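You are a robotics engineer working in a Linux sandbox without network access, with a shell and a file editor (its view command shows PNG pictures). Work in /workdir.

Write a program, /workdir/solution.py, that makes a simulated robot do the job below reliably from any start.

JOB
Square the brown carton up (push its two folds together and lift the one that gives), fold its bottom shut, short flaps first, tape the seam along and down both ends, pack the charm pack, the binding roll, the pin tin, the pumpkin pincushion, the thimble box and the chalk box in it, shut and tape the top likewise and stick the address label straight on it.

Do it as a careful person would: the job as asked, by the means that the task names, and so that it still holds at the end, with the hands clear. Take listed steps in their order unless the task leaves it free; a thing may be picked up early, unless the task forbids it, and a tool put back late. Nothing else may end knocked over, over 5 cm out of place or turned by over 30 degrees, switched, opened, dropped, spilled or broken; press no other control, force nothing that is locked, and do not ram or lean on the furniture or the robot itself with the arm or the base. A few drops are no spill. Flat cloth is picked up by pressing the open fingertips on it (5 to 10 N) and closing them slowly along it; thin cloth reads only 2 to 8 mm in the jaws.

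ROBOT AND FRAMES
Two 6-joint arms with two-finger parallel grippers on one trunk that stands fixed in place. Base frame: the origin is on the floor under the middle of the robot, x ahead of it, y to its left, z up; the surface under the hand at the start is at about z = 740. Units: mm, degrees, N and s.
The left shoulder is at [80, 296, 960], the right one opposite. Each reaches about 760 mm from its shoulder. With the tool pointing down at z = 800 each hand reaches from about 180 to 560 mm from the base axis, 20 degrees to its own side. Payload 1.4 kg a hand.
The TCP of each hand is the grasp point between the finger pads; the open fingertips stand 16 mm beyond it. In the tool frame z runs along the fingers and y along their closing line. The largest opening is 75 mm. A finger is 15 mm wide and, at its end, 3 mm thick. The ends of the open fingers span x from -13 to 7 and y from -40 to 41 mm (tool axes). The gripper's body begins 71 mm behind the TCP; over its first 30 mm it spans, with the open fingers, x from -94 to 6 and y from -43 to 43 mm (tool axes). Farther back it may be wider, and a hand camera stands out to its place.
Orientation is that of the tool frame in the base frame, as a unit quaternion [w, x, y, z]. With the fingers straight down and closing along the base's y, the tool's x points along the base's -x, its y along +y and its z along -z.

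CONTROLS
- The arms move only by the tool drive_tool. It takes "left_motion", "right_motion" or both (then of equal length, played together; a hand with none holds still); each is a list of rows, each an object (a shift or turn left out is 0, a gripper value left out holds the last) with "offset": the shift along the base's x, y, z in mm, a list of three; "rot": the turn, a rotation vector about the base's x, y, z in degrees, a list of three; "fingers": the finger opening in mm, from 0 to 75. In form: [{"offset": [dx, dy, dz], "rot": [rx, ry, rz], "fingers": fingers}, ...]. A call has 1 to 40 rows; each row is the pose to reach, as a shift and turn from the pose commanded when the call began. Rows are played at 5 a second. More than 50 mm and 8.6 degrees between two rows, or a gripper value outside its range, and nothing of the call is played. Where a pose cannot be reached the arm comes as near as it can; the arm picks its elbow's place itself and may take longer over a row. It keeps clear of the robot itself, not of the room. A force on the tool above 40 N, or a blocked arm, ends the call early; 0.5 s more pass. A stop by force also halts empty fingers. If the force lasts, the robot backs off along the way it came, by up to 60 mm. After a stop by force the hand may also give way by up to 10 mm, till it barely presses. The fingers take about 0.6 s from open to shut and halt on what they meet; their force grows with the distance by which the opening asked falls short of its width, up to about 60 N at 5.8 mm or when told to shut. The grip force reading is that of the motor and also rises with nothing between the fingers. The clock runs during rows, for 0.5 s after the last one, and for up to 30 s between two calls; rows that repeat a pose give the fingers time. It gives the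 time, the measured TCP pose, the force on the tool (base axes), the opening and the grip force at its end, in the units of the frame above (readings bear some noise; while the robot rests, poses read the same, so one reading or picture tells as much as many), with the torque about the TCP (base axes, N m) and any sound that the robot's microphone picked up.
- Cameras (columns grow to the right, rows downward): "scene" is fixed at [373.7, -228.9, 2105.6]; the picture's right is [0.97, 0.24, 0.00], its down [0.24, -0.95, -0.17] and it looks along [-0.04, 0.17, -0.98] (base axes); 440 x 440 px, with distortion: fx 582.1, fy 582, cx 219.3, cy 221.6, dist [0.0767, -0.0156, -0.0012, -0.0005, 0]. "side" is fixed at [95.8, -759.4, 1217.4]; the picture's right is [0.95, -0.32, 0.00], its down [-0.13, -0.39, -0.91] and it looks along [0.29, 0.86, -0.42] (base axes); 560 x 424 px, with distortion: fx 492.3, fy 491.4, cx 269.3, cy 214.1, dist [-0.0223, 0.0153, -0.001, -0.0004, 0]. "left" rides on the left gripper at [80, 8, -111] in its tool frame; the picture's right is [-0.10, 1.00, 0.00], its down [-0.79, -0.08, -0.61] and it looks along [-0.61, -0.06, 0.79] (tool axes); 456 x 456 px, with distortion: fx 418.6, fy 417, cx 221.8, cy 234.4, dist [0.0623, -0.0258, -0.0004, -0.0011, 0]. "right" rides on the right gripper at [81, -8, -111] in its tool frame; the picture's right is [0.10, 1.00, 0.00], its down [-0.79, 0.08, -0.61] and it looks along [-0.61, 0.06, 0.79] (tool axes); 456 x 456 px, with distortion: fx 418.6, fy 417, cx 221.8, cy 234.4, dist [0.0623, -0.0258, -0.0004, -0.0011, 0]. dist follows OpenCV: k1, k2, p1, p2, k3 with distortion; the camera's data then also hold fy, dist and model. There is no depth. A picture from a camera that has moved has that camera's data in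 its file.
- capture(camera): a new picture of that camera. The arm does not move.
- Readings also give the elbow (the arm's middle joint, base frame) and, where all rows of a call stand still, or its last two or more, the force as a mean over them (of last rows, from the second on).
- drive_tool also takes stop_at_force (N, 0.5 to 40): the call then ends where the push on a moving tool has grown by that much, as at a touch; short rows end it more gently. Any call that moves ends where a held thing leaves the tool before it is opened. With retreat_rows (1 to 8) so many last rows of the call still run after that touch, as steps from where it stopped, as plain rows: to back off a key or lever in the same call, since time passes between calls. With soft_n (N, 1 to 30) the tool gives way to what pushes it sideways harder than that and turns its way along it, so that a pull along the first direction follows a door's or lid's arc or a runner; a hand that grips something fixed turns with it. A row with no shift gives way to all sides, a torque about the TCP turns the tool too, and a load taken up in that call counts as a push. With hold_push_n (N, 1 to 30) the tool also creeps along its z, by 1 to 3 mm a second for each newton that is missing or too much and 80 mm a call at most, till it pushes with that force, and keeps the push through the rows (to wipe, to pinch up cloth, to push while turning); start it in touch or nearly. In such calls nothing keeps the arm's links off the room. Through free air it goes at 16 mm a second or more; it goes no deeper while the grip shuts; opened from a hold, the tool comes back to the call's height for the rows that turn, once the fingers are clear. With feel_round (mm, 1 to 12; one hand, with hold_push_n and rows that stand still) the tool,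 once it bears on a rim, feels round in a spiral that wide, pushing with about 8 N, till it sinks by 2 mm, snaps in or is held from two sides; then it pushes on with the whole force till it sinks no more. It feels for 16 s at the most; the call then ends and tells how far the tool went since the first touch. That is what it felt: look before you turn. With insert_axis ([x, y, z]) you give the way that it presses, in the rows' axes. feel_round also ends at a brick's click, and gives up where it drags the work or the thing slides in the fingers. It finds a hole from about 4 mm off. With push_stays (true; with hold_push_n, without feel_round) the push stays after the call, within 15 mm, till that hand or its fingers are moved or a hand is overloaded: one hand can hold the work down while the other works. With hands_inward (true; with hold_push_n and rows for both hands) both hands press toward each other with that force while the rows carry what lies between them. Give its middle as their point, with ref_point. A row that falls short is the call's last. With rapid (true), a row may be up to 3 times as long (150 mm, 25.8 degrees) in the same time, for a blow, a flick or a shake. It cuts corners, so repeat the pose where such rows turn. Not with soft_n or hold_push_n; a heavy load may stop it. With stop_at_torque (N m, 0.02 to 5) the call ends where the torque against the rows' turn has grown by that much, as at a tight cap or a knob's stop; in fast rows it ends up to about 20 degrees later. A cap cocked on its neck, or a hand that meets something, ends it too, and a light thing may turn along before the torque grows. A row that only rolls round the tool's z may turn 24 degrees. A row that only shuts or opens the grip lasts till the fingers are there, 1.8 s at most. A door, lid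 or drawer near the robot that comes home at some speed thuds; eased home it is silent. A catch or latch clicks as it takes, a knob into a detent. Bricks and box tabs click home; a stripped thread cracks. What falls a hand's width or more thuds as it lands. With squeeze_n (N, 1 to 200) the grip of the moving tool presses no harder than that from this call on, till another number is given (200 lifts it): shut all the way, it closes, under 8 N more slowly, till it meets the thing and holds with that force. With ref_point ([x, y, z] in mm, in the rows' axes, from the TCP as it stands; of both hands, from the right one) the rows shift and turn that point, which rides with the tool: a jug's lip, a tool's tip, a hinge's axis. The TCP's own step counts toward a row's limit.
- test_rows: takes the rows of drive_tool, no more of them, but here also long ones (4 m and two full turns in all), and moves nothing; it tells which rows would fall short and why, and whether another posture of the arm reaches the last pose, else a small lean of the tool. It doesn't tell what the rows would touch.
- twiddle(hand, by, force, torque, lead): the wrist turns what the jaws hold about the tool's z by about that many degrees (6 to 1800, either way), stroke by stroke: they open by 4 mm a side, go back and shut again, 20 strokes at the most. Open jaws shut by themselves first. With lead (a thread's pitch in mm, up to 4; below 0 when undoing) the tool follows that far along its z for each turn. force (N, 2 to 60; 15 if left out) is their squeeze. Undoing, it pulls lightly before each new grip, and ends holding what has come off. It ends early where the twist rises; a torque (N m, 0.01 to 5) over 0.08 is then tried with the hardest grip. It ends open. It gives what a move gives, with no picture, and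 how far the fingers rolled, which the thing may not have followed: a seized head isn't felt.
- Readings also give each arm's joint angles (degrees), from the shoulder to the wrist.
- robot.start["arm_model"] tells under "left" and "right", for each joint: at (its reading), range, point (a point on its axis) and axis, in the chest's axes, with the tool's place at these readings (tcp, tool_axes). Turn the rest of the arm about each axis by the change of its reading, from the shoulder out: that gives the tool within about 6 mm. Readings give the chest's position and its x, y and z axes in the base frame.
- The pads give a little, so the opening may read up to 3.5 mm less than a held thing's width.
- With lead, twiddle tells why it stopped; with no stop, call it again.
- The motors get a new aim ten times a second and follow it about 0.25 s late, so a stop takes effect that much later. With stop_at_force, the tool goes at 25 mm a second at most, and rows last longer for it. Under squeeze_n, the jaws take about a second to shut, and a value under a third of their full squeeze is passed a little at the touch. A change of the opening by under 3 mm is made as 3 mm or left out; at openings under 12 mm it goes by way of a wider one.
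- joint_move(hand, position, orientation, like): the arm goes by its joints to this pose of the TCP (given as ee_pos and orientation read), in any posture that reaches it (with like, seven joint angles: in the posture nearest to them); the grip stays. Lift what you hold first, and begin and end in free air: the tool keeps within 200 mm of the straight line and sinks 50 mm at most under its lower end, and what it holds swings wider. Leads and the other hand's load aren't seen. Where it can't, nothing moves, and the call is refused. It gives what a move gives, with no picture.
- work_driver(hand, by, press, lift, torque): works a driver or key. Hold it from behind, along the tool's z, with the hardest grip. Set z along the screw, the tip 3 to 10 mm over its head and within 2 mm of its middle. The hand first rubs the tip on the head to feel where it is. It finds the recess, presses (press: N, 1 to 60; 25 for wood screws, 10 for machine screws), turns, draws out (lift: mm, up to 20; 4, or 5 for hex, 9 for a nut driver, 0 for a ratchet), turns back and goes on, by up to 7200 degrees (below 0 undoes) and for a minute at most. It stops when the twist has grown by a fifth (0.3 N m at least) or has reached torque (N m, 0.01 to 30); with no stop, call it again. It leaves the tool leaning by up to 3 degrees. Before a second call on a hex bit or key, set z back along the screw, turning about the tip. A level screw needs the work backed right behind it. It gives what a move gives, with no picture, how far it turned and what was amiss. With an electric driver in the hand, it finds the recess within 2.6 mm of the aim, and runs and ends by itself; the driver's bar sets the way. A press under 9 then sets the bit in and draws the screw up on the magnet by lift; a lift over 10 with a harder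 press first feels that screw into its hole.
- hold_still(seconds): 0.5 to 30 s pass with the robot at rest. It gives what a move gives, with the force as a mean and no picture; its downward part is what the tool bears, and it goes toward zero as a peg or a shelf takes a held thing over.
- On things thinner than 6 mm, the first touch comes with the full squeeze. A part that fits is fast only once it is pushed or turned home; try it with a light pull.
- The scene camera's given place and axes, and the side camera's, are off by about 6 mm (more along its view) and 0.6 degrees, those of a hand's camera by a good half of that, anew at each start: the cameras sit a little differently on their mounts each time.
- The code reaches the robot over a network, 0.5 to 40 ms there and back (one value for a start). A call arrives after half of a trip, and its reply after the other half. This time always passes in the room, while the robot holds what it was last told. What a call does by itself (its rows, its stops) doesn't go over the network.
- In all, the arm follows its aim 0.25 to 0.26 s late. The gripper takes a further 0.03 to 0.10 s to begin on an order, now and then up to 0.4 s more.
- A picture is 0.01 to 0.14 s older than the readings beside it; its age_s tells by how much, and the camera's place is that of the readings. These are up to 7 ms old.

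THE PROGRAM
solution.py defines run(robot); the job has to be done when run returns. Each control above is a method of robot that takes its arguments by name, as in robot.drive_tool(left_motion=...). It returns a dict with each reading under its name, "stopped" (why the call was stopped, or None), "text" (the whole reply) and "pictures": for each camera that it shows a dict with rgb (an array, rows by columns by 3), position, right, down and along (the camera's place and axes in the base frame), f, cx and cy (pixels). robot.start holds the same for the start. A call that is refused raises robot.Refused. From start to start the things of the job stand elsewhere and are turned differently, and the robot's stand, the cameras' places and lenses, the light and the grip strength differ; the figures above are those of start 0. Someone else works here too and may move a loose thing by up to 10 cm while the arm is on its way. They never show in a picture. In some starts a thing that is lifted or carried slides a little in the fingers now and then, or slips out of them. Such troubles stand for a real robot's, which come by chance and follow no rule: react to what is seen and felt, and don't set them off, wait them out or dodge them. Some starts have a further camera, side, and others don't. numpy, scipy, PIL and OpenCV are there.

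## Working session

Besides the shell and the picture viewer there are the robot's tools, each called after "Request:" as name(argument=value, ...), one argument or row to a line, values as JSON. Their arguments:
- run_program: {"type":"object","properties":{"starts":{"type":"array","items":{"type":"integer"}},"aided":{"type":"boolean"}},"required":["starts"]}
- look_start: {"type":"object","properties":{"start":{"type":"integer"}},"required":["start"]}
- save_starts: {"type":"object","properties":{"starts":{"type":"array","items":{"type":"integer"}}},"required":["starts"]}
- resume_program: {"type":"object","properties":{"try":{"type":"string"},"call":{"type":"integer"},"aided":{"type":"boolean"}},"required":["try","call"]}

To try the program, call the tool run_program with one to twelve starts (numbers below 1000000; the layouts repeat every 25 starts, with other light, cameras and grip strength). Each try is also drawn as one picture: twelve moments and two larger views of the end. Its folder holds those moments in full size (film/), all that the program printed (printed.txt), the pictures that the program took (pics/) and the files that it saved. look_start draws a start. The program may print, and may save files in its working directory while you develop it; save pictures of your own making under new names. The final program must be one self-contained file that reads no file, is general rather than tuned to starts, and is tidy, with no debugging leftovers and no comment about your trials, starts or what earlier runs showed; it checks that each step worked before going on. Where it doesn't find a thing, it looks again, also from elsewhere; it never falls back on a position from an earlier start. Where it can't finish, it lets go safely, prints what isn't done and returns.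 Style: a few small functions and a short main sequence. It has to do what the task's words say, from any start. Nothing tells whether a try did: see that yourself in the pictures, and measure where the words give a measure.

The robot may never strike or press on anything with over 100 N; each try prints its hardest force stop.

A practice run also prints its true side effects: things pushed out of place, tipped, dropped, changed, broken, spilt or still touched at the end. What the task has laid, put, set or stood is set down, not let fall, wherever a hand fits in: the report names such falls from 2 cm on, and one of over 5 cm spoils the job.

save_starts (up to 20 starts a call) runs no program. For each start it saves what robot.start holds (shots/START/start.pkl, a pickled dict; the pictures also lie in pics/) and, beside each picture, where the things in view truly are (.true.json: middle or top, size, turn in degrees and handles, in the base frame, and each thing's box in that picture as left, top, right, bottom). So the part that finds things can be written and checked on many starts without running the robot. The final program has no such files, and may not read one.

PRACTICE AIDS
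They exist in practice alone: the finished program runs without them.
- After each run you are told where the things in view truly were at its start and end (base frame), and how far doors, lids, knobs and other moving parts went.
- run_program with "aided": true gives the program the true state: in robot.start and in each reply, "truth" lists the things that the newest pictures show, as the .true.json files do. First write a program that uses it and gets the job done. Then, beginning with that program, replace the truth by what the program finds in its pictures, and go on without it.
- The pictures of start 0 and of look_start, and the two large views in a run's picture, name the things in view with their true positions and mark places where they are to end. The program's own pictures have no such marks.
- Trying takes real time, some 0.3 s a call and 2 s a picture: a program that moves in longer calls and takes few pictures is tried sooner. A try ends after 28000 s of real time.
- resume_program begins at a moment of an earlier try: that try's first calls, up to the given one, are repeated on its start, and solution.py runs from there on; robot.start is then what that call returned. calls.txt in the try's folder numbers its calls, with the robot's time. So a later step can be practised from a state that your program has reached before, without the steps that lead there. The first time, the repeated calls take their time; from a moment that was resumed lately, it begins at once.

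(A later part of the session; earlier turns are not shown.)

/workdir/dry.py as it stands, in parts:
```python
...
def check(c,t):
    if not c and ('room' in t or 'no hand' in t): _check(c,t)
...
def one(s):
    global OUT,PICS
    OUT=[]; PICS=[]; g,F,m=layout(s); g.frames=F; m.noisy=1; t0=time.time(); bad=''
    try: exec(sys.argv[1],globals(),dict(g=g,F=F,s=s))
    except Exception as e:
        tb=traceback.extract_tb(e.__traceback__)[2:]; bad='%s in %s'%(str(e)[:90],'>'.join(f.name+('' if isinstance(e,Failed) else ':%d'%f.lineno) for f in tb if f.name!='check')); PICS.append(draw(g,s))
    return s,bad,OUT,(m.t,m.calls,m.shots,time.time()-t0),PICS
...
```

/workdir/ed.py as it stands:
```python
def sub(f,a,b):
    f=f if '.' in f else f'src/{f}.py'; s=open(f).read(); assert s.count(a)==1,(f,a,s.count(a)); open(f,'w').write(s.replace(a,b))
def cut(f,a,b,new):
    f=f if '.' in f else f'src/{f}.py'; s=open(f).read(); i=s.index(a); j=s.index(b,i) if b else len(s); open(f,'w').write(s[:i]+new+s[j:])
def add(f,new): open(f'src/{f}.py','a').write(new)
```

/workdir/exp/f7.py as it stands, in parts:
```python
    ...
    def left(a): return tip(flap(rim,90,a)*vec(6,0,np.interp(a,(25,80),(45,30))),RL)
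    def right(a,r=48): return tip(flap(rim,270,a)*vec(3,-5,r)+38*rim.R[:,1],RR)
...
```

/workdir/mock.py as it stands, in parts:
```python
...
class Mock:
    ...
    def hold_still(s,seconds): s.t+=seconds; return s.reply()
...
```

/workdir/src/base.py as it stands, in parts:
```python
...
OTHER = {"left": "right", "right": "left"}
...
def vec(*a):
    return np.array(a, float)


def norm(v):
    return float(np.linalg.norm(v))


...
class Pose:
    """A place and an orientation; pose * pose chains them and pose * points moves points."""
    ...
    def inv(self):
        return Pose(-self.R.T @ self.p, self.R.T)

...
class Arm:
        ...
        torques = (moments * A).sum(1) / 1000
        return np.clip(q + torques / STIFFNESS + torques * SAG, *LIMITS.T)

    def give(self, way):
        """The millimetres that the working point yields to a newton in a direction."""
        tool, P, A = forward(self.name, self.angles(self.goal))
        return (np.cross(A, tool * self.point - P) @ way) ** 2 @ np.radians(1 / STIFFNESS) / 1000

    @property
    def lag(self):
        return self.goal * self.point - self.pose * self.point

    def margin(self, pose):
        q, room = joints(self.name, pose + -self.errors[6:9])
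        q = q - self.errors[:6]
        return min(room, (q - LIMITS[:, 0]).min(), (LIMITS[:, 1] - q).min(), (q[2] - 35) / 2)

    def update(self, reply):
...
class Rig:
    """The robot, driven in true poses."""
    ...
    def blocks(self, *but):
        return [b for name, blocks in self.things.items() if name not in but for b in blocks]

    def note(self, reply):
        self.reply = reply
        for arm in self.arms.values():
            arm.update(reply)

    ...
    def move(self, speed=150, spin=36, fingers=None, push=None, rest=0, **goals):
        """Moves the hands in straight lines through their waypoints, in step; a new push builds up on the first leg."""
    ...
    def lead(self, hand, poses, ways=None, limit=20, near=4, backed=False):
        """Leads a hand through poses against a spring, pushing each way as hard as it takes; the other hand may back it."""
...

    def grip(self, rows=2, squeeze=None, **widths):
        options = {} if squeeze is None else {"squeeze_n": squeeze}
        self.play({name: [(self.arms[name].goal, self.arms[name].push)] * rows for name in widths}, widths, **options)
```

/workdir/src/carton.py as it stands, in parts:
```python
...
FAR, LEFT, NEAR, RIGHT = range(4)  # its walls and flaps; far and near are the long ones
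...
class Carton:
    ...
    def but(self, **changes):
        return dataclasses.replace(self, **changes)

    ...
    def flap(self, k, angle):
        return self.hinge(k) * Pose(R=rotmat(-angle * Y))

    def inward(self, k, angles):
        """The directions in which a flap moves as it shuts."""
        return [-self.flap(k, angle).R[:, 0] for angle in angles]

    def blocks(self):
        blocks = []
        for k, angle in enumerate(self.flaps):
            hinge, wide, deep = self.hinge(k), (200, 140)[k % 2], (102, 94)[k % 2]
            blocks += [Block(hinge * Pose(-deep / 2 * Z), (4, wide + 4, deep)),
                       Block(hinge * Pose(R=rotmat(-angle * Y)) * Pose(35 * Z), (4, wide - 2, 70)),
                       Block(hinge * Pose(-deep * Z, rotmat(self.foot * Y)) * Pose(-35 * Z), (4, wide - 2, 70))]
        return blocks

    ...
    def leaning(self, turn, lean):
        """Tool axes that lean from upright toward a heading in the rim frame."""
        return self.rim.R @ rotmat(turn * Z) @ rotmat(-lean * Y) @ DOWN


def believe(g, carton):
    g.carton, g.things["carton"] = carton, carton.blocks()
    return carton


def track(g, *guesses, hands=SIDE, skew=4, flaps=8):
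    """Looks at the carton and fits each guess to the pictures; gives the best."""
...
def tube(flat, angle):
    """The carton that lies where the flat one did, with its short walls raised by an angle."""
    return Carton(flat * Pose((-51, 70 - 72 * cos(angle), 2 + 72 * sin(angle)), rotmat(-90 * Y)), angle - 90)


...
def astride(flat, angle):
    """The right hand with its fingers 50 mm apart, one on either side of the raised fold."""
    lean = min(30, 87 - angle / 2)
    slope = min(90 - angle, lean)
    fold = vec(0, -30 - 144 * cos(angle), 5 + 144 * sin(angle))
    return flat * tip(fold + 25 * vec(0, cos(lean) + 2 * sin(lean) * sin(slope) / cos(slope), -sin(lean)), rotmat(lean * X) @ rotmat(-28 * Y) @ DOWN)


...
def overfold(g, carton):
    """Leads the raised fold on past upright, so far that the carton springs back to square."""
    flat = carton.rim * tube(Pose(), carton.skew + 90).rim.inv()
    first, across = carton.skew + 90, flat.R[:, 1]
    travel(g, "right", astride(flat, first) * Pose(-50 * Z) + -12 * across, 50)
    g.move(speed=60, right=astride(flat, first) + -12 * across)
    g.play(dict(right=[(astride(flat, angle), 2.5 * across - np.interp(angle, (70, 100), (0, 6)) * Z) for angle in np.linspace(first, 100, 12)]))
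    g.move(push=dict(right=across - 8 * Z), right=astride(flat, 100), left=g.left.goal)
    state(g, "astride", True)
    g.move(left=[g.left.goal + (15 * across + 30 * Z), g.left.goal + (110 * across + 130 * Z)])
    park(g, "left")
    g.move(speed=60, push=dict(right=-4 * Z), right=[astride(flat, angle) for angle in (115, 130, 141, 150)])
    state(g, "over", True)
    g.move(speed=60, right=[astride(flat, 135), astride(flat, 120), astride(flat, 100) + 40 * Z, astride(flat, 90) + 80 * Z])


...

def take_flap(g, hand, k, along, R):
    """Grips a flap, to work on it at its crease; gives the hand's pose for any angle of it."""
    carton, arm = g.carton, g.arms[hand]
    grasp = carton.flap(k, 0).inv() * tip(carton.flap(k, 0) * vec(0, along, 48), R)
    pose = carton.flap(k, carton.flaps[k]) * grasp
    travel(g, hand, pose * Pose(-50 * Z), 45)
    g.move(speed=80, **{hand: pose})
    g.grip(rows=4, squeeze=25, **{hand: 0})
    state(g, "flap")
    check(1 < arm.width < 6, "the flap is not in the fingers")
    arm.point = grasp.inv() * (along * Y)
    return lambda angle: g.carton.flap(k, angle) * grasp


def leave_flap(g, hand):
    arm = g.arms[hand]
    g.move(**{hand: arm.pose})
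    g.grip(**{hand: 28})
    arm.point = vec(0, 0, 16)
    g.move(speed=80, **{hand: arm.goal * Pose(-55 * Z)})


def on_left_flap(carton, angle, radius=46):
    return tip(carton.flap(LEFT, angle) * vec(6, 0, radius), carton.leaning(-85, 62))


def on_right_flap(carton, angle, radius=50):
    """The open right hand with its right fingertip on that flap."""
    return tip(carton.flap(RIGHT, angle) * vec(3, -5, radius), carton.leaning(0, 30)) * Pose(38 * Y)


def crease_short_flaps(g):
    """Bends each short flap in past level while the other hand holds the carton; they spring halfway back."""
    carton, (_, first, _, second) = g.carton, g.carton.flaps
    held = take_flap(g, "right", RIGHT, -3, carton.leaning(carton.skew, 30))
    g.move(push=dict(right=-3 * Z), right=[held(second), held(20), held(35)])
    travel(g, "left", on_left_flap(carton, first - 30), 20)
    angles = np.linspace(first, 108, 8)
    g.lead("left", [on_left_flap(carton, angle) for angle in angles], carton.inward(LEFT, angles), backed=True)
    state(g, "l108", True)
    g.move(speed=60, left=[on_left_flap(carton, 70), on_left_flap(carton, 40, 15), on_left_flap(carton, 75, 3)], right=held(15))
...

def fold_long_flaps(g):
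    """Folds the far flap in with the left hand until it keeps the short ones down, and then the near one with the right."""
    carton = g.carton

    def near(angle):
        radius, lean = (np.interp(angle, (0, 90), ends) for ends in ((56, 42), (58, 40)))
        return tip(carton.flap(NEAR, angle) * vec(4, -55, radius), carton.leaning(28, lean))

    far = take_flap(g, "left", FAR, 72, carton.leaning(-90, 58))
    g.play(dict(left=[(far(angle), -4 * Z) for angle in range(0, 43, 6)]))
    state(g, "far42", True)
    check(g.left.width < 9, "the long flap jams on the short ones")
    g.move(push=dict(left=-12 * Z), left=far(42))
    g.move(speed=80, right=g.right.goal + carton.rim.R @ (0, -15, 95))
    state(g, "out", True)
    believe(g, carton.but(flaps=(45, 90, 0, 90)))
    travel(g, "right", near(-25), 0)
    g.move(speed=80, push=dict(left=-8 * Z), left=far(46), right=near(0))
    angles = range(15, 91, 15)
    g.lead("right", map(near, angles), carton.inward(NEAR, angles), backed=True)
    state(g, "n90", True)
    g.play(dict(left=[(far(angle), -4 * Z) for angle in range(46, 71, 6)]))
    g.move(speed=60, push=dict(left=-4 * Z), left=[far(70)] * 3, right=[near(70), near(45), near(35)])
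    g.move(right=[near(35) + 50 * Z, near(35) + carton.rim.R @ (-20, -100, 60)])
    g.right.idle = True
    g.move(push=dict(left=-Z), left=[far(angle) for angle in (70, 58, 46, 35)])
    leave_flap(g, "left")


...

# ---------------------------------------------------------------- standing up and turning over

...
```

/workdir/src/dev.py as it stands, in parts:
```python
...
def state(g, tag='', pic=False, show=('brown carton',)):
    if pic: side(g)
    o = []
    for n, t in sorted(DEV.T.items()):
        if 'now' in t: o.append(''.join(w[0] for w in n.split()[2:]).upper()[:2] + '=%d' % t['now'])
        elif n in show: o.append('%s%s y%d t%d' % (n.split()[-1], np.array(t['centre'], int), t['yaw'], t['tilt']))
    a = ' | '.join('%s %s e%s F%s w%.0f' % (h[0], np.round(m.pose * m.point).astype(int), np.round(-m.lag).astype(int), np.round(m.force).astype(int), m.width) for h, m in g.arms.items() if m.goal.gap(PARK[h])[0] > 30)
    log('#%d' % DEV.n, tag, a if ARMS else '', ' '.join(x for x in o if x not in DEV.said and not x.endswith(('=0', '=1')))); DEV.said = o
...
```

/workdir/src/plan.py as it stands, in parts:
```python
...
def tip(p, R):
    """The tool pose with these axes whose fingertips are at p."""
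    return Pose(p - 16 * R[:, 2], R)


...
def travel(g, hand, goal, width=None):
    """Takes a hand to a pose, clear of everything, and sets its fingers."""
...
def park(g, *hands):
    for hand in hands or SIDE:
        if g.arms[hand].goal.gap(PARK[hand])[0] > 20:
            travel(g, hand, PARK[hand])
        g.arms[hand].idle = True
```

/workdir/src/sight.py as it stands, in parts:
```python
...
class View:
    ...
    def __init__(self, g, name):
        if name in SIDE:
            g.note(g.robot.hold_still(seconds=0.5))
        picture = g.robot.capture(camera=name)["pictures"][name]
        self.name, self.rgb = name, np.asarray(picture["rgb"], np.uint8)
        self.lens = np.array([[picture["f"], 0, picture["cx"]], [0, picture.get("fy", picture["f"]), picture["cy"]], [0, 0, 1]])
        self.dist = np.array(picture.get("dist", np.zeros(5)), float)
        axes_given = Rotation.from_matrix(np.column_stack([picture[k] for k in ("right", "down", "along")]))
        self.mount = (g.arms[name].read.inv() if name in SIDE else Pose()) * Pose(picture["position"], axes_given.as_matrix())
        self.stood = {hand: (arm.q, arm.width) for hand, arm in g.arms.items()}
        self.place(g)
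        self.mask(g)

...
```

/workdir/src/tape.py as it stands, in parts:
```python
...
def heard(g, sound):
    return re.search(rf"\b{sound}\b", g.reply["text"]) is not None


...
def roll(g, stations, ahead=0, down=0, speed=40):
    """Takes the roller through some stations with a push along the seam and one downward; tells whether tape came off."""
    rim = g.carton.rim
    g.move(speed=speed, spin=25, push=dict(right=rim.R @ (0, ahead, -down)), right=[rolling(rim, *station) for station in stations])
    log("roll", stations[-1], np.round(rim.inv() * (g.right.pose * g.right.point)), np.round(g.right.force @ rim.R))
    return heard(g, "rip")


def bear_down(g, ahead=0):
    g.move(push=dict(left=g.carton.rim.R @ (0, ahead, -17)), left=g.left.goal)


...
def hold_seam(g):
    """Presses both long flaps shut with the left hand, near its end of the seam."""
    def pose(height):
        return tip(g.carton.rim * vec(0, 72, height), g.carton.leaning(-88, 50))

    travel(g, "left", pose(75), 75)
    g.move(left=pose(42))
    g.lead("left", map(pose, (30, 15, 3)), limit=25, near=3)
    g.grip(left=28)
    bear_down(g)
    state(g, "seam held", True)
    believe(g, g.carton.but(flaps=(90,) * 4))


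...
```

Request:
resume_program(
  try="061_start2",
  call=68,
  aided=true,
)

```text
start 2: the program ran to its end; ended at 359 s after 128 calls; force stops 0; side effects: order carton left bottom is still touched; order carton right bottom is still touched; picture: runs/068_start2/film.png
truly, at the start (base frame, mm): brown carton middle [498.0, -199.0, 742.0], turned -112.0 degrees; charm pack middle [481.0, -40.0, 752.0], turned -3.0 degrees; brown carton inside top [457.0, -182.0, 813.0], turned -112.0 degrees; binding roll middle [403.0, 49.0, 759.0], turned 14.0 degrees; pin tin middle [510.0, 64.0, 750.0], turned 35.0 degrees; pumpkin pincushion middle [529.0, 160.0, 756.0], turned -86.0 degrees; thimble box middle [636.0, -56.0, 756.0], turned -116.0 degrees; chalk box middle [632.0, 58.0, 750.0], turned -110.0 degrees; address label middle [722.0, 67.0, 815.0], turned -95.0 degrees; brown carton front bottom flap middle [418.0, -166.0, 742.0], turned to 0.0 degrees (shut 90.0, open 0.0); brown carton left bottom flap middle [433.0, -140.0, 748.0], turned to 0.0 degrees (shut 90.0, open 0.0); brown carton back bottom flap middle [366.0, -296.0, 751.0], turned to 0.0 degrees (shut 90.0, open 0.0); brown carton right bottom flap middle [358.0, -326.0, 744.0], turned to -0.0 degrees (shut 90.0, open 0.0); brown carton left wall middle [510.0, -171.0, 748.0], turned to 2.0 degrees (shut 90.0, open 0.0); brown carton back wall middle [446.0, -328.0, 751.0], turned to 178.0 degrees (shut 90.0, open 0.0); brown carton left top flap middle [586.0, -202.0, 748.0], turned to 0.0 degrees (shut 90.0, open 0.0)
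truly, at the end (base frame, mm): brown carton middle [354.0, -187.0, 861.0], turned -56.0 degrees; charm pack middle [420.0, 167.0, 752.0], turned -2.0 degrees; binding roll middle [403.0, 49.0, 759.0], turned 14.0 degrees; pin tin middle [510.0, 64.0, 750.0], turned 35.0 degrees; pumpkin pincushion middle [529.0, 160.0, 756.0], turned -86.0 degrees; thimble box middle [638.0, -57.0, 756.0], turned -116.0 degrees; chalk box middle [632.0, 58.0, 750.0], turned -110.0 degrees; address label middle [722.0, 67.0, 815.0], turned -95.0 degrees; brown carton left bottom flap middle [377.0, -106.0, 919.0], turned to 72.6 degrees (shut 90.0, open 0.0); brown carton right bottom flap middle [468.0, -226.0, 938.0], turned to 34.3 degrees (shut 90.0, open 0.0); brown carton left wall middle [364.0, -74.0, 861.0], turned to 78.8 degrees (shut 90.0, open 0.0); brown carton back bottom flap middle [489.0, -130.0, 948.0], turned to -4.6 degrees (shut 90.0, open 0.0); brown carton right wall middle [476.0, -245.0, 861.0], turned to 78.8 degrees (shut 90.0, open 0.0); brown carton front bottom flap middle [338.0, -198.0, 942.0], turned to -31.8 degrees (shut 90.0, open 0.0); brown carton back wall middle [486.0, -132.0, 861.0], turned to 101.1 degrees (shut 90.0, open 0.0); brown carton left top flap middle [364.0, -75.0, 779.0], turned to 1.2 degrees (shut 90.0, open 0.0)
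truly, parts that move: brown carton front bottom flap turns from 90 (shut) to 0 (open) degrees: 0 at the start, -32.4 to 0.2 on the way, -31.8 at the end; brown carton left bottom flap turns from 90 (shut) to 0 (open) degrees: 0 at the start, 0 to 72.6 on the way, 72.6 at the end; brown carton back bottom flap turns from 90 (shut) to 0 (open) degrees: 0 at the start, -7 to 1.4 on the way, -4.6 at the end; brown carton right bottom flap turns from 90 (shut) to 0 (open) degrees: -0 at the start, -0 to 34.4 on the way, 34.3 at the end; brown carton left wall turns from 90 (shut) to 0 (open) degrees: 2 at the start, 2 to 104.7 on the way, 78.8 at the end; brown carton back wall turns from 90 (shut) to 0 (open) degrees: 178 at the start, 45 to 178 on the way, 101.1 at the end; brown carton left top flap turns from 90 (shut) to 0 (open) degrees: 0 at the start, 0 to 1.5 on the way, 1.2 at the end; brown carton back top flap turns from 90 (shut) to 0 (open) degrees: 0 at the start, 0 to 0 on the way, 0 at the end
```

```bash
cd /workdir; ./lg | cut -c1-200
```

```text
== runs/068_start2/
carton [462.6 -269.9 -22.3] 0.80 0.56
squaring [-18 10] 18.3 0 9.3
shift charm l [412 156] 10.5
charm pack [471 -50.4 -1.6] 0.65 0.60
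shift charm l [412 156] 10.5
#83 took charm pack carton[498 -199 742] y-112 t0 BW=178 LW=2 RW=2
carton [462.2 -270.2 -22.3] 0.80 0.56
squaring [-17 20] 18.3 0 10.2
chose 55 of 90 10.1
chose 0 of 90 15.0
#103 dragged 
carton [450.2 -247.1 -1.7] 0.84 0.49
squaring [0 0] 0.0 0 12.0
#118 at folds carton[462 -170 742] y-92 t0
#120 pushed carton[462 -169 742] y-92 t0 BW=177
#121 lifted 
#122 a30 
#123 a90 
#124 a50 
#129 track [449 -230 784] yaw -1 err [-10.1 -3.8 -1.2] 0.5 skew -55 flaps [0 0 0 0] ['0.46', '0.47'] carton[460 -169 742] y-92 t0 BW=144 LW=35
#135 astride carton[461 -171 743] y-91 t1 BW=75 LW=104 RW=104
#139 over carton[486 -131 742] y-91 t0 BW=45 RW=135
#148 track [461 -157 814] yaw -2 err [-8.9 -6.6 0.2] 0.4 skew -6 flaps [0 0 0 0] ['0.47'] carton[471 -143 742] y-92 t0 BW=96 RW=83
stand r 30 -10 -1 18.8
#153 gripped carton[491 -142 800] y-93 t29 BB=-1 BW=97 LW=82 RW=82
#164 track [415 -165 861] yaw 29 err [-6.2 -8.1 0 ] -0.6 skew -11 flaps [2 1 2 10] ['0.47'] carton[354 -184 861] y-60 t90 BW=98 LW=81 RW=81
#168 flap 
FAILED something is in a hand's way
END 196
```

```bash
cd /workdir
cat > exp/c1.py <<'E'
def run(robot):
    g = Rig(robot)
    carton=g.carton
    flat = carton.rim * tube(Pose(), carton.skew + 90).rim.inv()
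    for k in range(3): g.robot.hold_still(seconds=30)
    state(g,'held',True)
    g.move(speed=60, right=[astride(flat, 135), astride(flat, 120), astride(flat, 100) + 40 * Z, astride(flat, 90) + 80 * Z])
    state(g,'rel',True)
    g.robot.hold_still(seconds=30); state(g,'rel30',True)
    for k in range(2):
        c=track(g, tube(flat, 88), skew=10, flaps=0)
        flat = c.rim * tube(Pose(), c.skew + 90).rim.inv(); park(g,'left')
        travel(g, "right", astride(flat, 88) * Pose(-50 * Z), 50)
        g.move(speed=60, right=astride(flat, 88))
        g.move(speed=60, push=dict(right=-8 * Z), right=[astride(flat, angle) for angle in (88,100,115, 130, 139)+(115,90,115,139)*3*k])
        state(g,'over',True)
        g.move(speed=60, right=[astride(flat, 120), astride(flat, 100) + 40 * Z, astride(flat, 90) + 80 * Z])
        state(g,'rel',True)
E
./mk exp/c1.py @068_2:139
```

```text
runs/068_start2
```

Request:
resume_program(
  try="068_start2",
  call=139,
  aided=true,
)

```text
start 2: the program ran to its end; ended at 453 s after 39 calls; force stops 0; side effects: none; picture: runs/069_start2/film.png
truly, at the start (base frame, mm): brown carton middle [498.0, -199.0, 742.0], turned -112.0 degrees; charm pack middle [481.0, -40.0, 752.0], turned -3.0 degrees; brown carton inside top [457.0, -182.0, 813.0], turned -112.0 degrees; binding roll middle [403.0, 49.0, 759.0], turned 14.0 degrees; pin tin middle [510.0, 64.0, 750.0], turned 35.0 degrees; pumpkin pincushion middle [529.0, 160.0, 756.0], turned -86.0 degrees; thimble box middle [636.0, -56.0, 756.0], turned -116.0 degrees; chalk box middle [632.0, 58.0, 750.0], turned -110.0 degrees; address label middle [722.0, 67.0, 815.0], turned -95.0 degrees; brown carton front bottom flap middle [418.0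, -166.0, 742.0], turned to 0.0 degrees (shut 90.0, open 0.0); brown carton left bottom flap middle [433.0, -140.0, 748.0], turned to 0.0 degrees (shut 90.0, open 0.0); brown carton back bottom flap middle [366.0, -296.0, 751.0], turned to 0.0 degrees (shut 90.0, open 0.0); brown carton right bottom flap middle [358.0, -326.0, 744.0], turned to -0.0 degrees (shut 90.0, open 0.0); brown carton left wall middle [510.0, -171.0, 748.0], turned to 2.0 degrees (shut 90.0, open 0.0); brown carton back wall middle [446.0, -328.0, 751.0], turned to 178.0 degrees (shut 90.0, open 0.0); brown carton left top flap middle [586.0, -202.0, 748.0], turned to 0.0 degrees (shut 90.0, open 0.0)
truly, at the end (base frame, mm): brown carton middle [473.0, -135.0, 742.0], turned -92.0 degrees; charm pack middle [420.0, 167.0, 752.0], turned -2.0 degrees; binding roll middle [403.0, 49.0, 759.0], turned 14.0 degrees; pin tin middle [510.0, 64.0, 750.0], turned 35.0 degrees; pumpkin pincushion middle [529.0, 160.0, 756.0], turned -86.0 degrees; thimble box middle [636.0, -56.0, 756.0], turned -116.0 degrees; chalk box middle [632.0, 58.0, 750.0], turned -110.0 degrees; address label middle [722.0, 67.0, 815.0], turned -95.0 degrees; brown carton back wall middle [474.0, -130.0, 885.0], turned to 87.8 degrees (shut 90.0, open 0.0); brown carton back bottom flap middle [387.0, -126.0, 885.0], turned to 0.0 degrees (shut 90.0, open 0.0); brown carton right wall middle [469.0, -234.0, 814.0], turned to 92.2 degrees (shut 90.0, open 0.0); brown carton back top flap middle [560.0, -133.0, 885.0], turned to 0.0 degrees (shut 90.0, open 0.0); brown carton right bottom flap middle [387.0, -231.0, 814.0], turned to 0.0 degrees (shut 90.0, open 0.0); brown carton right top flap middle [552.0, -238.0,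 814.0], turned to 0.0 degrees (shut 90.0, open 0.0); brown carton left wall middle [478.0, -31.0, 814.0], turned to 92.2 degrees (shut 90.0, open 0.0); brown carton front bottom flap middle [387.0, -132.0, 742.0], turned to 0.2 degrees (shut 90.0, open 0.0)
truly, parts that move: brown carton front bottom flap turns from 90 (shut) to 0 (open) degrees: 0 at the start, 0 to 0.2 on the way, 0.2 at the end; brown carton left bottom flap turns from 90 (shut) to 0 (open) degrees: 0 at the start, 0 to 0.5 on the way, 0.4 at the end; brown carton back bottom flap turns from 90 (shut) to 0 (open) degrees: 0 at the start, 0 to 0 on the way, 0 at the end; brown carton right bottom flap turns from 90 (shut) to 0 (open) degrees: -0 at the start, -0 to -0 on the way, 0 at the end; brown carton left wall turns from 90 (shut) to 0 (open) degrees: 2 at the start, 2 to 135 on the way, 92.2 at the end; brown carton back wall turns from 90 (shut) to 0 (open) degrees: 178 at the start, 45 to 178 on the way, 87.8 at the end; brown carton left top flap turns from 90 (shut) to 0 (open) degrees: 0 at the start, 0 to 1.5 on the way, 1.3 at the end; brown carton back top flap turns from 90 (shut) to 0 (open) degrees: 0 at the start, 0 to 0 on the way, 0 at the end
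```

```bash
cd /workdir; ./lg | cut -c1-200
```

```text
== runs/069_start2/
#143 held carton[488 -128 742] y-91 t0 BW=45 LW=135
#145 rel carton[472 -147 742] y-92 t0 BW=87 LW=92
#147 rel30 
#154 track [462 -151 814] yaw -1 err [-10.1 -7.2 0.2] 0.6 skew 1 flaps [0 0 0 0] ['0.52'] RW=92
#160 over carton[473 -136 742] y-93 t0 BW=45 RW=135
#162 rel carton[471 -141 742] y-93 t0 BW=87 RW=92
#169 track [462 -145 814] yaw -2 err [-9.6 -6.8 0.2] 1.0 skew 1 flaps [0 0 0 0] ['0.50'] 
#176 over carton[476 -130 742] y-92 t0 BW=45 RW=135
#178 rel carton[473 -135 742] y-92 t0 BW=87 RW=92
```

```bash
cd /workdir
python3 - <<'E'
from ed import *
f='carton'
sub(f,'''(115, 130, 141, 150)])
''','''(115, 130, 139)])
    g.wait(12)
''')
sub(f,'[astride(flat, 135), astride(flat, 120), astride','[astride(flat, 120), astride')
sub('base','    def grip(','''    def wait(self, seconds):
        self.note(self.robot.hold_still(seconds=seconds))

    def grip(''')
sub('sight','g.note(g.robot.hold_still(seconds=0.5))','g.wait(0.5)')
cut(f,'def on_left_flap','def fold_long_flaps','''def on_flap(carton, k, angle, radius=44):
    """A hand with a fingertip on a flap: the left one on the left flap, else the right one."""
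    across, turn, leans = {LEFT: (0, -85, (60, 60, 45)), NEAR: (-55, 28, (58, 40, 40)), RIGHT: (-6, 0, (22, 22, 22))}[k]
    pose = tip(carton.flap(k, angle) * vec(5, across, radius), carton.leaning(turn, np.interp(angle, (0, 80, 120), leans)))
    return pose * Pose(np.interp(angle, (80, 100), (8, 9)) * Y * (k == RIGHT))


def crease(g, hand, k, most, backed=True):
    """Pushes a flap in with a fingertip and holds it there until its crease has set."""
    carton = g.carton
    angles = np.linspace(carton.flaps[k], most, 9)
    travel(g, hand, on_flap(carton, k, angles[0] - 30) + 10 * Z, 14)
    g.lead(hand, [on_flap(carton, k, angle) for angle in angles], carton.inward(k, angles), backed=backed)
    state(g, "crease", True)
    for _ in range(4):
        g.wait(3)
        g.lead(hand, [on_flap(carton, k, most)] * 2, carton.inward(k, [most] * 2), backed=backed)
        state(g, "hold", True)
    g.move(speed=60, **{hand: [g.arms[hand].goal, on_flap(carton, k, most / 2)], OTHER[hand]: g.arms[OTHER[hand]].goal})
    state(g, "rest", True)
    believe(g, carton.but(flaps=np.where(np.arange(4) == k, 0.65 * most, carton.flaps)))


def crease_short_flaps(g):
    """Bends each short flap in past level while the other hand holds the carton; they spring back to nearly level."""
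    carton = g.carton
    held = take_flap(g, "right", RIGHT, -3, carton.leaning(carton.skew, 30))
    g.move(push=dict(right=-3 * Z), right=[held(carton.flaps[RIGHT]), held(20), held(35)])
    crease(g, "left", LEFT, 118)
    g.move(speed=60, left=[on_flap(carton, LEFT, 20, 15), on_flap(carton, LEFT, 85, 3)], right=held(20))
    g.move(push=dict(left=-16 * Z), left=g.left.goal)
    leave_flap(g, "right")
    believe(g, g.carton.but(flaps=(*g.carton.flaps[:3], 20)))
    crease(g, "right", RIGHT, 118, backed=False)
    g.move(left=on_flap(carton, LEFT, -30), right=g.right.goal + 60 * Z)
    track(g, g.carton)


def press_short_flaps(g):
    """Holds both short flaps shut, with a finger of the right hand on each."""
    poses = [tip(g.carton.rim * vec(-5, 0, height), g.carton.leaning(0, 30)) for height in (70, 25, 10, -2)]
    travel(g, "right", poses[0], 75)
    g.lead("right", poses[1:], near=2.5)
    state(g, "held", True)
    believe(g, g.carton.but(flaps=(g.carton.flaps[FAR], 90, g.carton.flaps[NEAR], 90)))


''')
sub(f,"    return pose * Pose(np.interp(angle, (80, 100), (8, 9)) * Y * (k == RIGHT))","    return pose * Pose(8 * Y * (k == RIGHT))")
E
python3 dry.py 'g.spot=work_spot(g); square_up(g); stand_up(g,g.spot); fold_shut(g); tape(g)' 1 2; exp/go 'track(g,g.carton,skew=10,flaps=0); stand_up(g,g.spot); fold_shut(g); tape(g)' @069_2:178:177
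```

```text
low: 
max s/calls/pics/cpu [506 231  34   8]
runs/069_start2
```

Request:
resume_program(
  try="069_start2",
  call=178,
  aided=true,
)

```text
start 2: the program ran to its end; ended at 938 s after 269 calls; force stops 0; side effects: order squares on the floor; order binding on the floor; order cushion on the floor; picture: runs/070_start2/film.png
truly, at the start (base frame, mm): brown carton middle [498.0, -199.0, 742.0], turned -112.0 degrees; charm pack middle [481.0, -40.0, 752.0], turned -3.0 degrees; brown carton inside top [457.0, -182.0, 813.0], turned -112.0 degrees; binding roll middle [403.0, 49.0, 759.0], turned 14.0 degrees; pin tin middle [510.0, 64.0, 750.0], turned 35.0 degrees; pumpkin pincushion middle [529.0, 160.0, 756.0], turned -86.0 degrees; thimble box middle [636.0, -56.0, 756.0], turned -116.0 degrees; chalk box middle [632.0, 58.0, 750.0], turned -110.0 degrees; address label middle [722.0, 67.0, 815.0], turned -95.0 degrees; brown carton front bottom flap middle [418.0, -166.0, 742.0], turned to 0.0 degrees (shut 90.0, open 0.0); brown carton left bottom flap middle [433.0, -140.0, 748.0], turned to 0.0 degrees (shut 90.0, open 0.0); brown carton back bottom flap middle [366.0, -296.0, 751.0], turned to 0.0 degrees (shut 90.0, open 0.0); brown carton right bottom flap middle [358.0, -326.0, 744.0], turned to -0.0 degrees (shut 90.0, open 0.0); brown carton left wall middle [510.0, -171.0, 748.0], turned to 2.0 degrees (shut 90.0, open 0.0); brown carton back wall middle [446.0, -328.0, 751.0], turned to 178.0 degrees (shut 90.0, open 0.0); brown carton left top flap middle [586.0, -202.0, 748.0], turned to 0.0 degrees (shut 90.0, open 0.0)
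truly, at the end (base frame, mm): pin tin middle [511.0, 65.0, 750.0], turned 36.0 degrees; thimble box middle [639.0, -55.0, 756.0], turned -114.0 degrees; chalk box middle [679.0, 129.0, 750.0], turned -175.0 degrees; address label middle [722.0, 67.0, 815.0], turned -95.0 degrees; label feeder middle [760.0, 63.0, 777.0], turned -95.0 degrees
truly, parts that move: brown carton front bottom flap turns from 90 (shut) to 0 (open) degrees: 0 at the start, -3.4 to 57.4 on the way, 19.8 at the end; brown carton left bottom flap turns from 90 (shut) to 0 (open) degrees: 0 at the start, 0 to 127.3 on the way, 88.4 at the end; brown carton back bottom flap turns from 90 (shut) to 0 (open) degrees: 0 at the start, -1.1 to 53.4 on the way, 28.1 at the end; brown carton right bottom flap turns from 90 (shut) to 0 (open) degrees: -0 at the start, -0 to 119.5 on the way, 82.7 at the end; brown carton left wall turns from 90 (shut) to 0 (open) degrees: 2 at the start, 2 to 92.2 on the way, 90.5 at the end; brown carton back wall turns from 90 (shut) to 0 (open) degrees: 178 at the start, 45 to 178 on the way, 89.5 at the end; brown carton left top flap turns from 90 (shut) to 0 (open) degrees: 0 at the start, -11.3 to 1.3 on the way, -1.4 at the end; brown carton right wall turns from 90 (shut) to 0 (open) degrees: 135 at the start, 85.8 to 135 on the way, 89.9 at the end
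```

```bash
cd /workdir; ./lg | cut -c1-200
```

```text
== runs/070_start2/
#185 track [464 -140 814] yaw -2 err [-9.8 -7.5 0.2] 0.0 skew 1 flaps [0 0 0 0] ['0.51'] carton[473 -135 742] y-92 t0 BW=87 LW=92 RW=92
stand r 30 -10 -1 18.8
#191 gripped carton[494 -133 799] y-93 t29 BB=-1 BW=89 LW=90 RW=90
#202 track [422 -157 861] yaw 29 err [-7.1 -7.3 0 ] -0.7 skew -1 flaps [1 1 2 7] ['0.47'] carton[366 -185 861] y-60 t90 BW=90 LW=89 RW=89
#206 flap 
#229 crease carton[364 -188 861] y-58 t90 BW=92 FB=-1 LB=122 LW=87 RB=34 RW=87
#233 hold LB=125
#237 hold BW=93 LB=126
#241 hold LB=127
#245 hold 
#247 rest carton[364 -187 862] y-58 t90 BW=92 LB=101
#266 crease carton[363 -188 861] y-59 t90 LB=93 RB=117
#270 hold RB=119
#274 hold 
#278 hold RB=117
#282 hold RB=116
#284 rest LB=76 RB=71
#293 track [418 -159 861] yaw 31 err [-8.4 -6.3 0 ] 0.1 skew -3 flaps [-1 88 1 86] ['0.45'] 
#299 held LB=91 RB=91
#303 flap 
#305 far42 carton[362 -188 862] y-59 t90 BB=41
#308 out carton[362 -189 862] y-59 t90 BB=42 LB=83 RB=88
#329 n90 carton[380 -183 863] y-57 t90 BB=50 BW=90 FB=56 LB=87 LW=89 RB=87
#343 track [418 -167 861] yaw 33 err [-11 -5.1 0 ] -0.8 skew -0 flaps [24 92 37 85] ['0.36'] carton[369 -202 861] y-56 t90 BB=29 FB=31 LB=84 LT=-11 RB=84 RW=89
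rest [-20 0] 40.0 13.0
shift gun r [490 -533] 10.9
gun [510.9 -533 6.4] 0.53 0.52
shift gun r [490 -533] 10.9
#352 took gun 
gun [491.3 -533.5 40.5] 0.54 0.45
#365 took gun 
#370 track [419 -167 861] yaw 34 err [-9.3 -5.5 0 ] -0.0 skew 1 flaps [26 94 35 88] ['0.39'] 
#389 seam held carton[405 -159 863] y-56 t88 BB=28 FB=25 FT=-22 LB=126 LT=-9 LW=90
roll (-120, -44, 42) [-0 -123 -45] [1 -1 -2]
roll (-114, -2, 42) [-6 -99 0] [-0 -4 -5]
#394 wall carton[407 -158 862] y-55 t88 LB=125
roll (-93, 16, 30) [2 -97 16] [0 -1 -5]
roll (10, 14, 10) [-9 -90 -15] [0 -8 -4]
#398 mid carton[404 -152 860] y-54 t88 LB=126 LT=-1
 #400 drive_tool None ['heard: thud, thud, thud, thud']
roll (55, 14, -58) [-5 67 -21] [-0 -1 -4]
aside [-5.5 -6.2 -5.6] 20.8
roll (93, 14, -58) [-4 107 -26] [-1 -1 -4]
#407 end carton[415 427 120] y13 t90
roll (117, -9, -58) [1 114 -6] [-1 0 -3]
roll (115, -50, -58) [-33 65 -31] [2 1 -4]
#411 down 
roll (115, -55, -45) [-32 58 -42] [-3 -1 -4]
roll (115, -55, -35) [-28 54 -47] [3 3 -5]
roll (115, -55, -25) [-25 51 -51] [0 -0 -5]
roll (115, -55, -15) [-16 51 -55] [1 0 -5]
 #416 drive_tool None ['the left forearm leant on something, up to 13 N']
roll (145, 50, -50) [-40 89 54] [-9 -14 -8]
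 #417 drive_tool None ['the left forearm leant on something, up to 12 N']
#418 taped [False, False, False, False] 
#432 track [775 285 861] yaw -21 err [291 -122.8 741 ] 56.0 skew 5 flaps [96 74 141 126] ['0.06'] 
#439 track [163 -237 861] yaw 15 err [-278 -565.8 741 ] -88.2 skew -0 flaps [90 91 90 90] ['0.16'] 
#446 track [164 -247 861] yaw 17 err [-281 -576.9 741 ] -86.0 skew 2 flaps [89 91 89 90] ['0.18'] 
FAILED the carton is not to be seen
END 447
```

```bash
cd /workdir && ./st 070_2 209 245 4 | cut -c1-110; ./st 070_2 252 266 3| cut -c1-110; ./st 070_2 308 333 2
```

```text
209 [1 128 46] e[0 0 4] P[0 0 0] F[-1 3 -1] w14 | [-2 -101 -4] e[1 1 0] P[0 0 -3] F[1 0 4] w2
213 [-2 86 36] e[-2 2 -1] P[0 -6 -3] F[1 6 3] w14 | [-2 -101 -4] e[1 1 0] P[0 6 -3] F[0 -6 4] w2
217 [-2 60 18] e[-2 -1 5] P[0 -3 -11] F[0 4 10] w14 | [-1 -101 -5] e[2 1 -1] P[0 3 -3] F[0 -3 3] w2
221 [-3 68 -13] e[-3 10 -15] P[0 0 -8] F[0 -3 6] w14 | [-2 -101 -5] e[1 1 -1] P[0 0 -3] F[0 -1 4] w2
225 [0 55 0] e[0 -3 9] P[0 0 -1] F[-1 3 2] w14 | [-3 -102 -5] e[0 0 -1] P[0 0 -3] F[0 -1 4] w2
229 [1 61 -17] e[1 0 3] P[0 1 -2] F[-1 3 2] w14 | [-3 -103 -5] e[0 -1 -1] P[0 -1 -3] F[-1 1 2] w2
233 [1 61 -19] e[2 1 1] P[0 1 -3] F[1 -2 3] w14 | [-3 -103 -5] e[0 -1 -1] P[0 -1 -3] F[0 0 3] w2
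237 [1 62 -20] e[2 1 0] P[0 1 -3] F[0 -1 2] w14 | [-3 -103 -4] e[0 -1 0] P[0 -1 -3] F[-1 1 3] w2
241 [1 62 -21] e[1 1 0] P[0 1 -3] F[0 -2 3] w14 | [-3 -103 -4] e[0 -1 0] P[0 -1 -3] F[-1 1 3] w2
245 [0 62 -20] e[0 1 0] P[0 1 -3] F[1 -5 2] w14 | [-3 -103 -4] e[0 -1 0] P[0 -1 -3] F[1 2 2] w2
252 [-1 99 7] e[-1 -1 6] P[0 0 -16] F[0 0 18] w14 | [-31 -71 83] e[0 -2 -2] P[0 0 0] F[0 -1 -1] w27
255 [-1 99 7] e[-1 -1 6] P[0 0 -16] F[1 0 17] w14 | [-5 -95 42] e[1 -11 3] P[0 0 0] F[0 -2 1] w13
258 [-1 99 7] e[-1 0 6] P[0 0 -16] F[0 2 18] w14 | [-5 -78 34] e[1 -3 -2] P[0 4 -3] F[1 -4 1] w13
261 [-1 99 7] e[-1 0 6] P[0 0 -16] F[-1 0 17] w14 | [-7 -60 12] e[-2 -5 -5] P[0 2 -4] F[0 -3 3] w13
264 [-1 99 7] e[-1 -1 6] P[0 0 -16] F[0 0 17] w14 | [-7 -59 -5] e[-2 -9 6] P[0 -1 -4] F[-1 0 4] w13
308 [71 67 3] e[0 -1 3] P[0 0 -12] F[0 -1 12] w3 | [-5 -15 92] e[0 0 -1] P[0 0 0] F[-4 1 -2] w75
310 [71 67 3] e[-1 -1 3] P[0 0 -12] F[0 -1 13] w3 | [-101 59 49] e[-1 0 0] P[0 0 0] F[0 -1 0] w0
312 [72 68 3] e[0 1 3] P[0 0 -8] F[1 1 8] w3 | [-75 63 43] e[-13 3 -10] P[0 0 0] F[-3 -1 -1] w0
314 [73 68 3] e[1 0 3] P[-6 0 -8] F[5 2 9] w3 | [-59 61 38] e[-9 1 -9] P[6 0 -3] F[-7 0 3] w0
316 [71 68 3] e[0 0 3] P[-5 0 -8] F[5 1 7] w3 | [-39 60 24] e[-6 0 -3] P[5 0 -8] F[-6 0 7] w0
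318 [79 69 2] e[7 2 2] P[-4 0 -8] F[8 4 7] w3 | [-33 60 21] e[-2 0 6] P[4 0 -14] F[-9 -4 17] w0
320 [80 70 2] e[8 2 2] P[-5 0 -8] F[9 0 6] w3 | [-33 60 21] e[-2 1 6] P[5 0 -19] F[-9 -4 20] w0
322 [80 70 2] e[8 2 2] P[-5 0 -8] F[9 1 6] w3 | [-33 60 21] e[-3 1 6] P[5 0 -19] F[-8 -4 21] w0
324 [86 74 0] e[15 6 0] P[0 0 -8] F[4 0 6] w3 | [-38 62 12] e[-9 3 8] P[0 0 -20] F[-7 -4 24] w0
326 [86 74 0] e[15 6 0] P[0 0 -8] F[4 -1 4] w3 | [-39 62 12] e[-9 3 8] P[0 0 -20] F[-7 -4 24] w0
328 [86 74 0] e[15 6 0] P[0 0 -8] F[4 0 6] w3 | [-39 62 12] e[-9 3 8] P[0 0 -20] F[-6 -4 24] w0
330 [95 81 23] e[23 13 23] P[0 0 -4] F[4 12 9] w5 | [-88 55 -36] e[-58 -5 -40] P[0 0 -20] F[-5 -9 13] w0
332 [70 57 34] e[-2 -10 34] P[0 0 -4] F[-1 2 8] w3
```

```bash
cd /workdir
python3 - <<'E'
from ed import *
f='carton'
cut(f,'def take_flap','# ---------------------------------------------------------------- standing up','''def take_flap(g, hand, k, along, R):
    """Grips a flap, to work on it at its crease; gives the hand's pose for any angle of it."""
    carton, arm = g.carton, g.arms[hand]
    grasp = carton.flap(k, 0).inv() * tip(carton.flap(k, 0) * vec(0, along, 46), R)
    pose = carton.flap(k, carton.flaps[k]) * grasp
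    travel(g, hand, pose * Pose(-50 * Z), 45)
    g.move(speed=80, **{hand: pose})
    g.grip(rows=4, squeeze=35, **{hand: 0})
    check(1 < arm.width < 6, "the flap is not in the fingers")
    arm.point = grasp.inv() * (along * Y)
    return lambda angle: carton.flap(k, angle) * grasp


def leave_flap(g, hand):
    arm = g.arms[hand]
    g.move(**{hand: arm.pose})
    g.grip(**{hand: 28})
    arm.point = vec(0, 0, 16)
    g.move(speed=80, **{hand: arm.goal * Pose(-55 * Z)})


def on_flap(carton, k, angle, radius=44):
    """The hand on that side with a fingertip on a short flap."""
    if k == LEFT:
        return tip(carton.flap(k, angle) * vec(8, 0, radius), carton.leaning(-85, np.interp(angle, (80, 120), (60, 45))))
    return tip(carton.flap(k, angle) * vec(4, -6, radius), carton.leaning(0, 22)) * Pose(8 * Y)


def crease(g, hand, k, backed):
    """Pushes a short flap in past level and holds it there until its crease has set."""
    carton = g.carton
    angles = np.append(np.linspace(carton.flaps[k], 118, 9), [118] * 9)
    travel(g, hand, on_flap(carton, k, angles[0] - 30) + 10 * Z, 14)
    g.lead(hand, [on_flap(carton, k, angle) for angle in angles], [-carton.flap(k, angle).R[:, 0] for angle in angles], backed=backed)
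    state(g, "crease", True)
    g.move(speed=60, **{hand: [g.arms[hand].goal, on_flap(carton, k, 55)], OTHER[hand]: g.arms[OTHER[hand]].goal})
    believe(g, carton.folded({k: 84}))


def fold_short_flaps(g):
    """Folds each short flap in while the other hand holds the carton."""
    carton = g.carton
    held = take_flap(g, "right", RIGHT, -3, carton.leaning(carton.skew, 30))
    g.move(push=dict(right=-3 * Z), right=[held(carton.flaps[RIGHT]), held(20), held(35)])
    crease(g, "left", LEFT, backed=True)
    g.move(speed=60, left=[on_flap(carton, LEFT, 20, 15), on_flap(carton, LEFT, 85, 3)], right=held(20))
    g.move(push=dict(left=-16 * Z), left=g.left.goal)
    leave_flap(g, "right")
    believe(g, g.carton.folded({RIGHT: 22}))
    crease(g, "right", RIGHT, backed=False)
    g.move(left=[g.left.goal, on_flap(carton, LEFT, -30)], right=g.right.goal + 60 * Z)
    check(min(track(g, g.carton).flaps[1::2]) > 70, "the short flaps do not stay folded")


def fold_long_flaps(g):
    """Bends both long flaps in by the left hand's grip; the right one holds the short flaps down until the first covers them."""
    carton = g.carton
    poses = [tip(carton.rim * vec(-5, 0, height), carton.leaning(0, 30)) for height in (95, 25, 10, -2)]
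    travel(g, "right", poses[0], 75)
    g.lead("right", poses[1:], near=2.5)
    for k in (FAR, NEAR):
        held = take_flap(g, "left", k, 82 * (1 - k), carton.leaning(-90, 66))
        for angles in ((carton.flaps[k], 20, 40), (55, 70)):
            g.move(spin=25, push=dict(left=-10 * Z), left=[held(angle) for angle in angles])
            state(g, "bent w%d" % g.left.width, True)
            check(g.left.width < 9, "the long flap jams on the short ones")
            if not g.right.idle:
                g.move(speed=80, right=poses[0])
                park(g, "right")
        g.wait(10)
        g.move(push=dict(left=-3 * Z), left=[held(58), held(45)])
        leave_flap(g, "left")
        believe(g, g.carton.folded({k: 44}))
    check(min(track(g, g.carton).flaps[::2]) > 35, "the long flaps do not stay folded")


def fold_shut(g):
    fold_short_flaps(g)
    fold_long_flaps(g)


''')
cut(f,'    def inward','    def blocks(self)','')
sub(f,'''    @property
    def height''','''    def folded(self, angles):
        return self.but(flaps=[angles.get(k, angle) for k, angle in enumerate(self.flaps)])

    @property
    def height''')
cut('tape','    travel(g, "left", pose(75), 75)','    bear_down(g)\n    state(g, "seam held"','''    travel(g, "left", pose(75), 75)
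    for height, width in ((40, 58), (26, 36), (13, 28), (4, 28)):
        g.lead("left", [pose(height)], limit=25, near=3)
        state(g, "seam %.0f" % norm(g.left.push), True)
        check(height > 20 or norm(g.left.push) > 2, "the fingers have missed the flaps")
        g.grip(left=width)
''')
sub('tape','''    return heard(g, "rip")''','''    check(norm(g.right.lag) < 25, "the roller has left its way")
    return heard(g, "rip")''')
E
python3 dry.py 'g.spot=work_spot(g); believe(g,Carton(g.spot+172*Z)); fold_shut(g); tape(g)' ; exp/go 'fold_long_flaps(g); tape(g)' @070_2:293
```

```text
low: 
max s/calls/pics/cpu [328 154  15   3]
runs/070_start2
```

Request:
resume_program(
  try="070_start2",
  call=293,
  aided=true,
)

```text
start 2: the program ran to its end; ended at 733 s after 40 calls; force stops 0; side effects: none; picture: runs/071_start2/film.png
truly, at the start (base frame, mm): brown carton middle [498.0, -199.0, 742.0], turned -112.0 degrees; charm pack middle [481.0, -40.0, 752.0], turned -3.0 degrees; brown carton inside top [457.0, -182.0, 813.0], turned -112.0 degrees; binding roll middle [403.0, 49.0, 759.0], turned 14.0 degrees; pin tin middle [510.0, 64.0, 750.0], turned 35.0 degrees; pumpkin pincushion middle [529.0, 160.0, 756.0], turned -86.0 degrees; thimble box middle [636.0, -56.0, 756.0], turned -116.0 degrees; chalk box middle [632.0, 58.0, 750.0], turned -110.0 degrees; address label middle [722.0, 67.0, 815.0], turned -95.0 degrees; brown carton front bottom flap middle [418.0, -166.0, 742.0], turned to 0.0 degrees (shut 90.0, open 0.0); brown carton left bottom flap middle [433.0, -140.0, 748.0], turned to 0.0 degrees (shut 90.0, open 0.0); brown carton back bottom flap middle [366.0, -296.0, 751.0], turned to 0.0 degrees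 (shut 90.0, open 0.0); brown carton right bottom flap middle [358.0, -326.0, 744.0], turned to -0.0 degrees (shut 90.0, open 0.0); brown carton left wall middle [510.0, -171.0, 748.0], turned to 2.0 degrees (shut 90.0, open 0.0); brown carton back wall middle [446.0, -328.0, 751.0], turned to 178.0 degrees (shut 90.0, open 0.0); brown carton left top flap middle [586.0, -202.0, 748.0], turned to 0.0 degrees (shut 90.0, open 0.0)
truly, at the end (base frame, mm): brown carton middle [362.0, -190.0, 861.0], turned -60.0 degrees; charm pack middle [420.0, 167.0, 752.0], turned -2.0 degrees; brown carton inside top [424.0, -154.0, 906.0], turned -60.0 degrees; binding roll middle [403.0, 49.0, 759.0], turned 14.0 degrees; pin tin middle [510.0, 64.0, 750.0], turned 35.0 degrees; pumpkin pincushion middle [529.0, 160.0, 756.0], turned -86.0 degrees; thimble box middle [639.0, -55.0, 756.0], turned -114.0 degrees; chalk box middle [632.0, 58.0, 750.0], turned -110.0 degrees; address label middle [722.0, 67.0, 815.0], turned -95.0 degrees; brown carton front bottom flap middle [381.0, -178.0, 940.0], turned to 39.2 degrees (shut 90.0, open 0.0); brown carton left bottom flap middle [391.0, -97.0, 911.0], turned to 86.2 degrees (shut 90.0, open 0.0); brown carton left wall middle [374.0, -66.0, 861.0], turned to 89.3 degrees (shut 90.0, open 0.0); brown carton right bottom flap middle [458.0, -212.0, 911.0], turned to 85.6 degrees (shut 90.0, open 0.0); brown carton back bottom flap middle [470.0, -129.0, 942.0], turned to 33.6 degrees (shut 90.0, open 0.0); brown carton right wall middle [475.0, -243.0, 861.0], turned to 89.3 degrees (shut 90.0, open 0.0); brown carton front top flap middle [362.0, -190.0, 775.0], turned to -0.1 degrees (shut 90.0, open 0.0)
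truly, parts that move: brown carton front bottom flap turns from 90 (shut) to 0 (open) degrees: 0 at the start, -3.4 to 69 on the way, 39.2 at the end; brown carton left bottom flap turns from 90 (shut) to 0 (open) degrees: 0 at the start, 0 to 127.3 on the way, 86.2 at the end; brown carton back bottom flap turns from 90 (shut) to 0 (open) degrees: 0 at the start, -1.1 to 71 on the way, 33.6 at the end; brown carton right bottom flap turns from 90 (shut) to 0 (open) degrees: -0 at the start, -0 to 119.5 on the way, 85.6 at the end; brown carton left wall turns from 90 (shut) to 0 (open) degrees: 2 at the start, 2 to 89.8 on the way, 89.3 at the end; brown carton back wall turns from 90 (shut) to 0 (open) degrees: 178 at the start, 87.8 to 178 on the way, 90.7 at the end; brown carton left top flap turns from 90 (shut) to 0 (open) degrees: 0 at the start, 0 to 1.3 on the way, 1.2 at the end; brown carton right wall turns from 90 (shut) to 0 (open) degrees: 92.2 at the start, 85.8 to 92.2 on the way, 89.3 at the end
```

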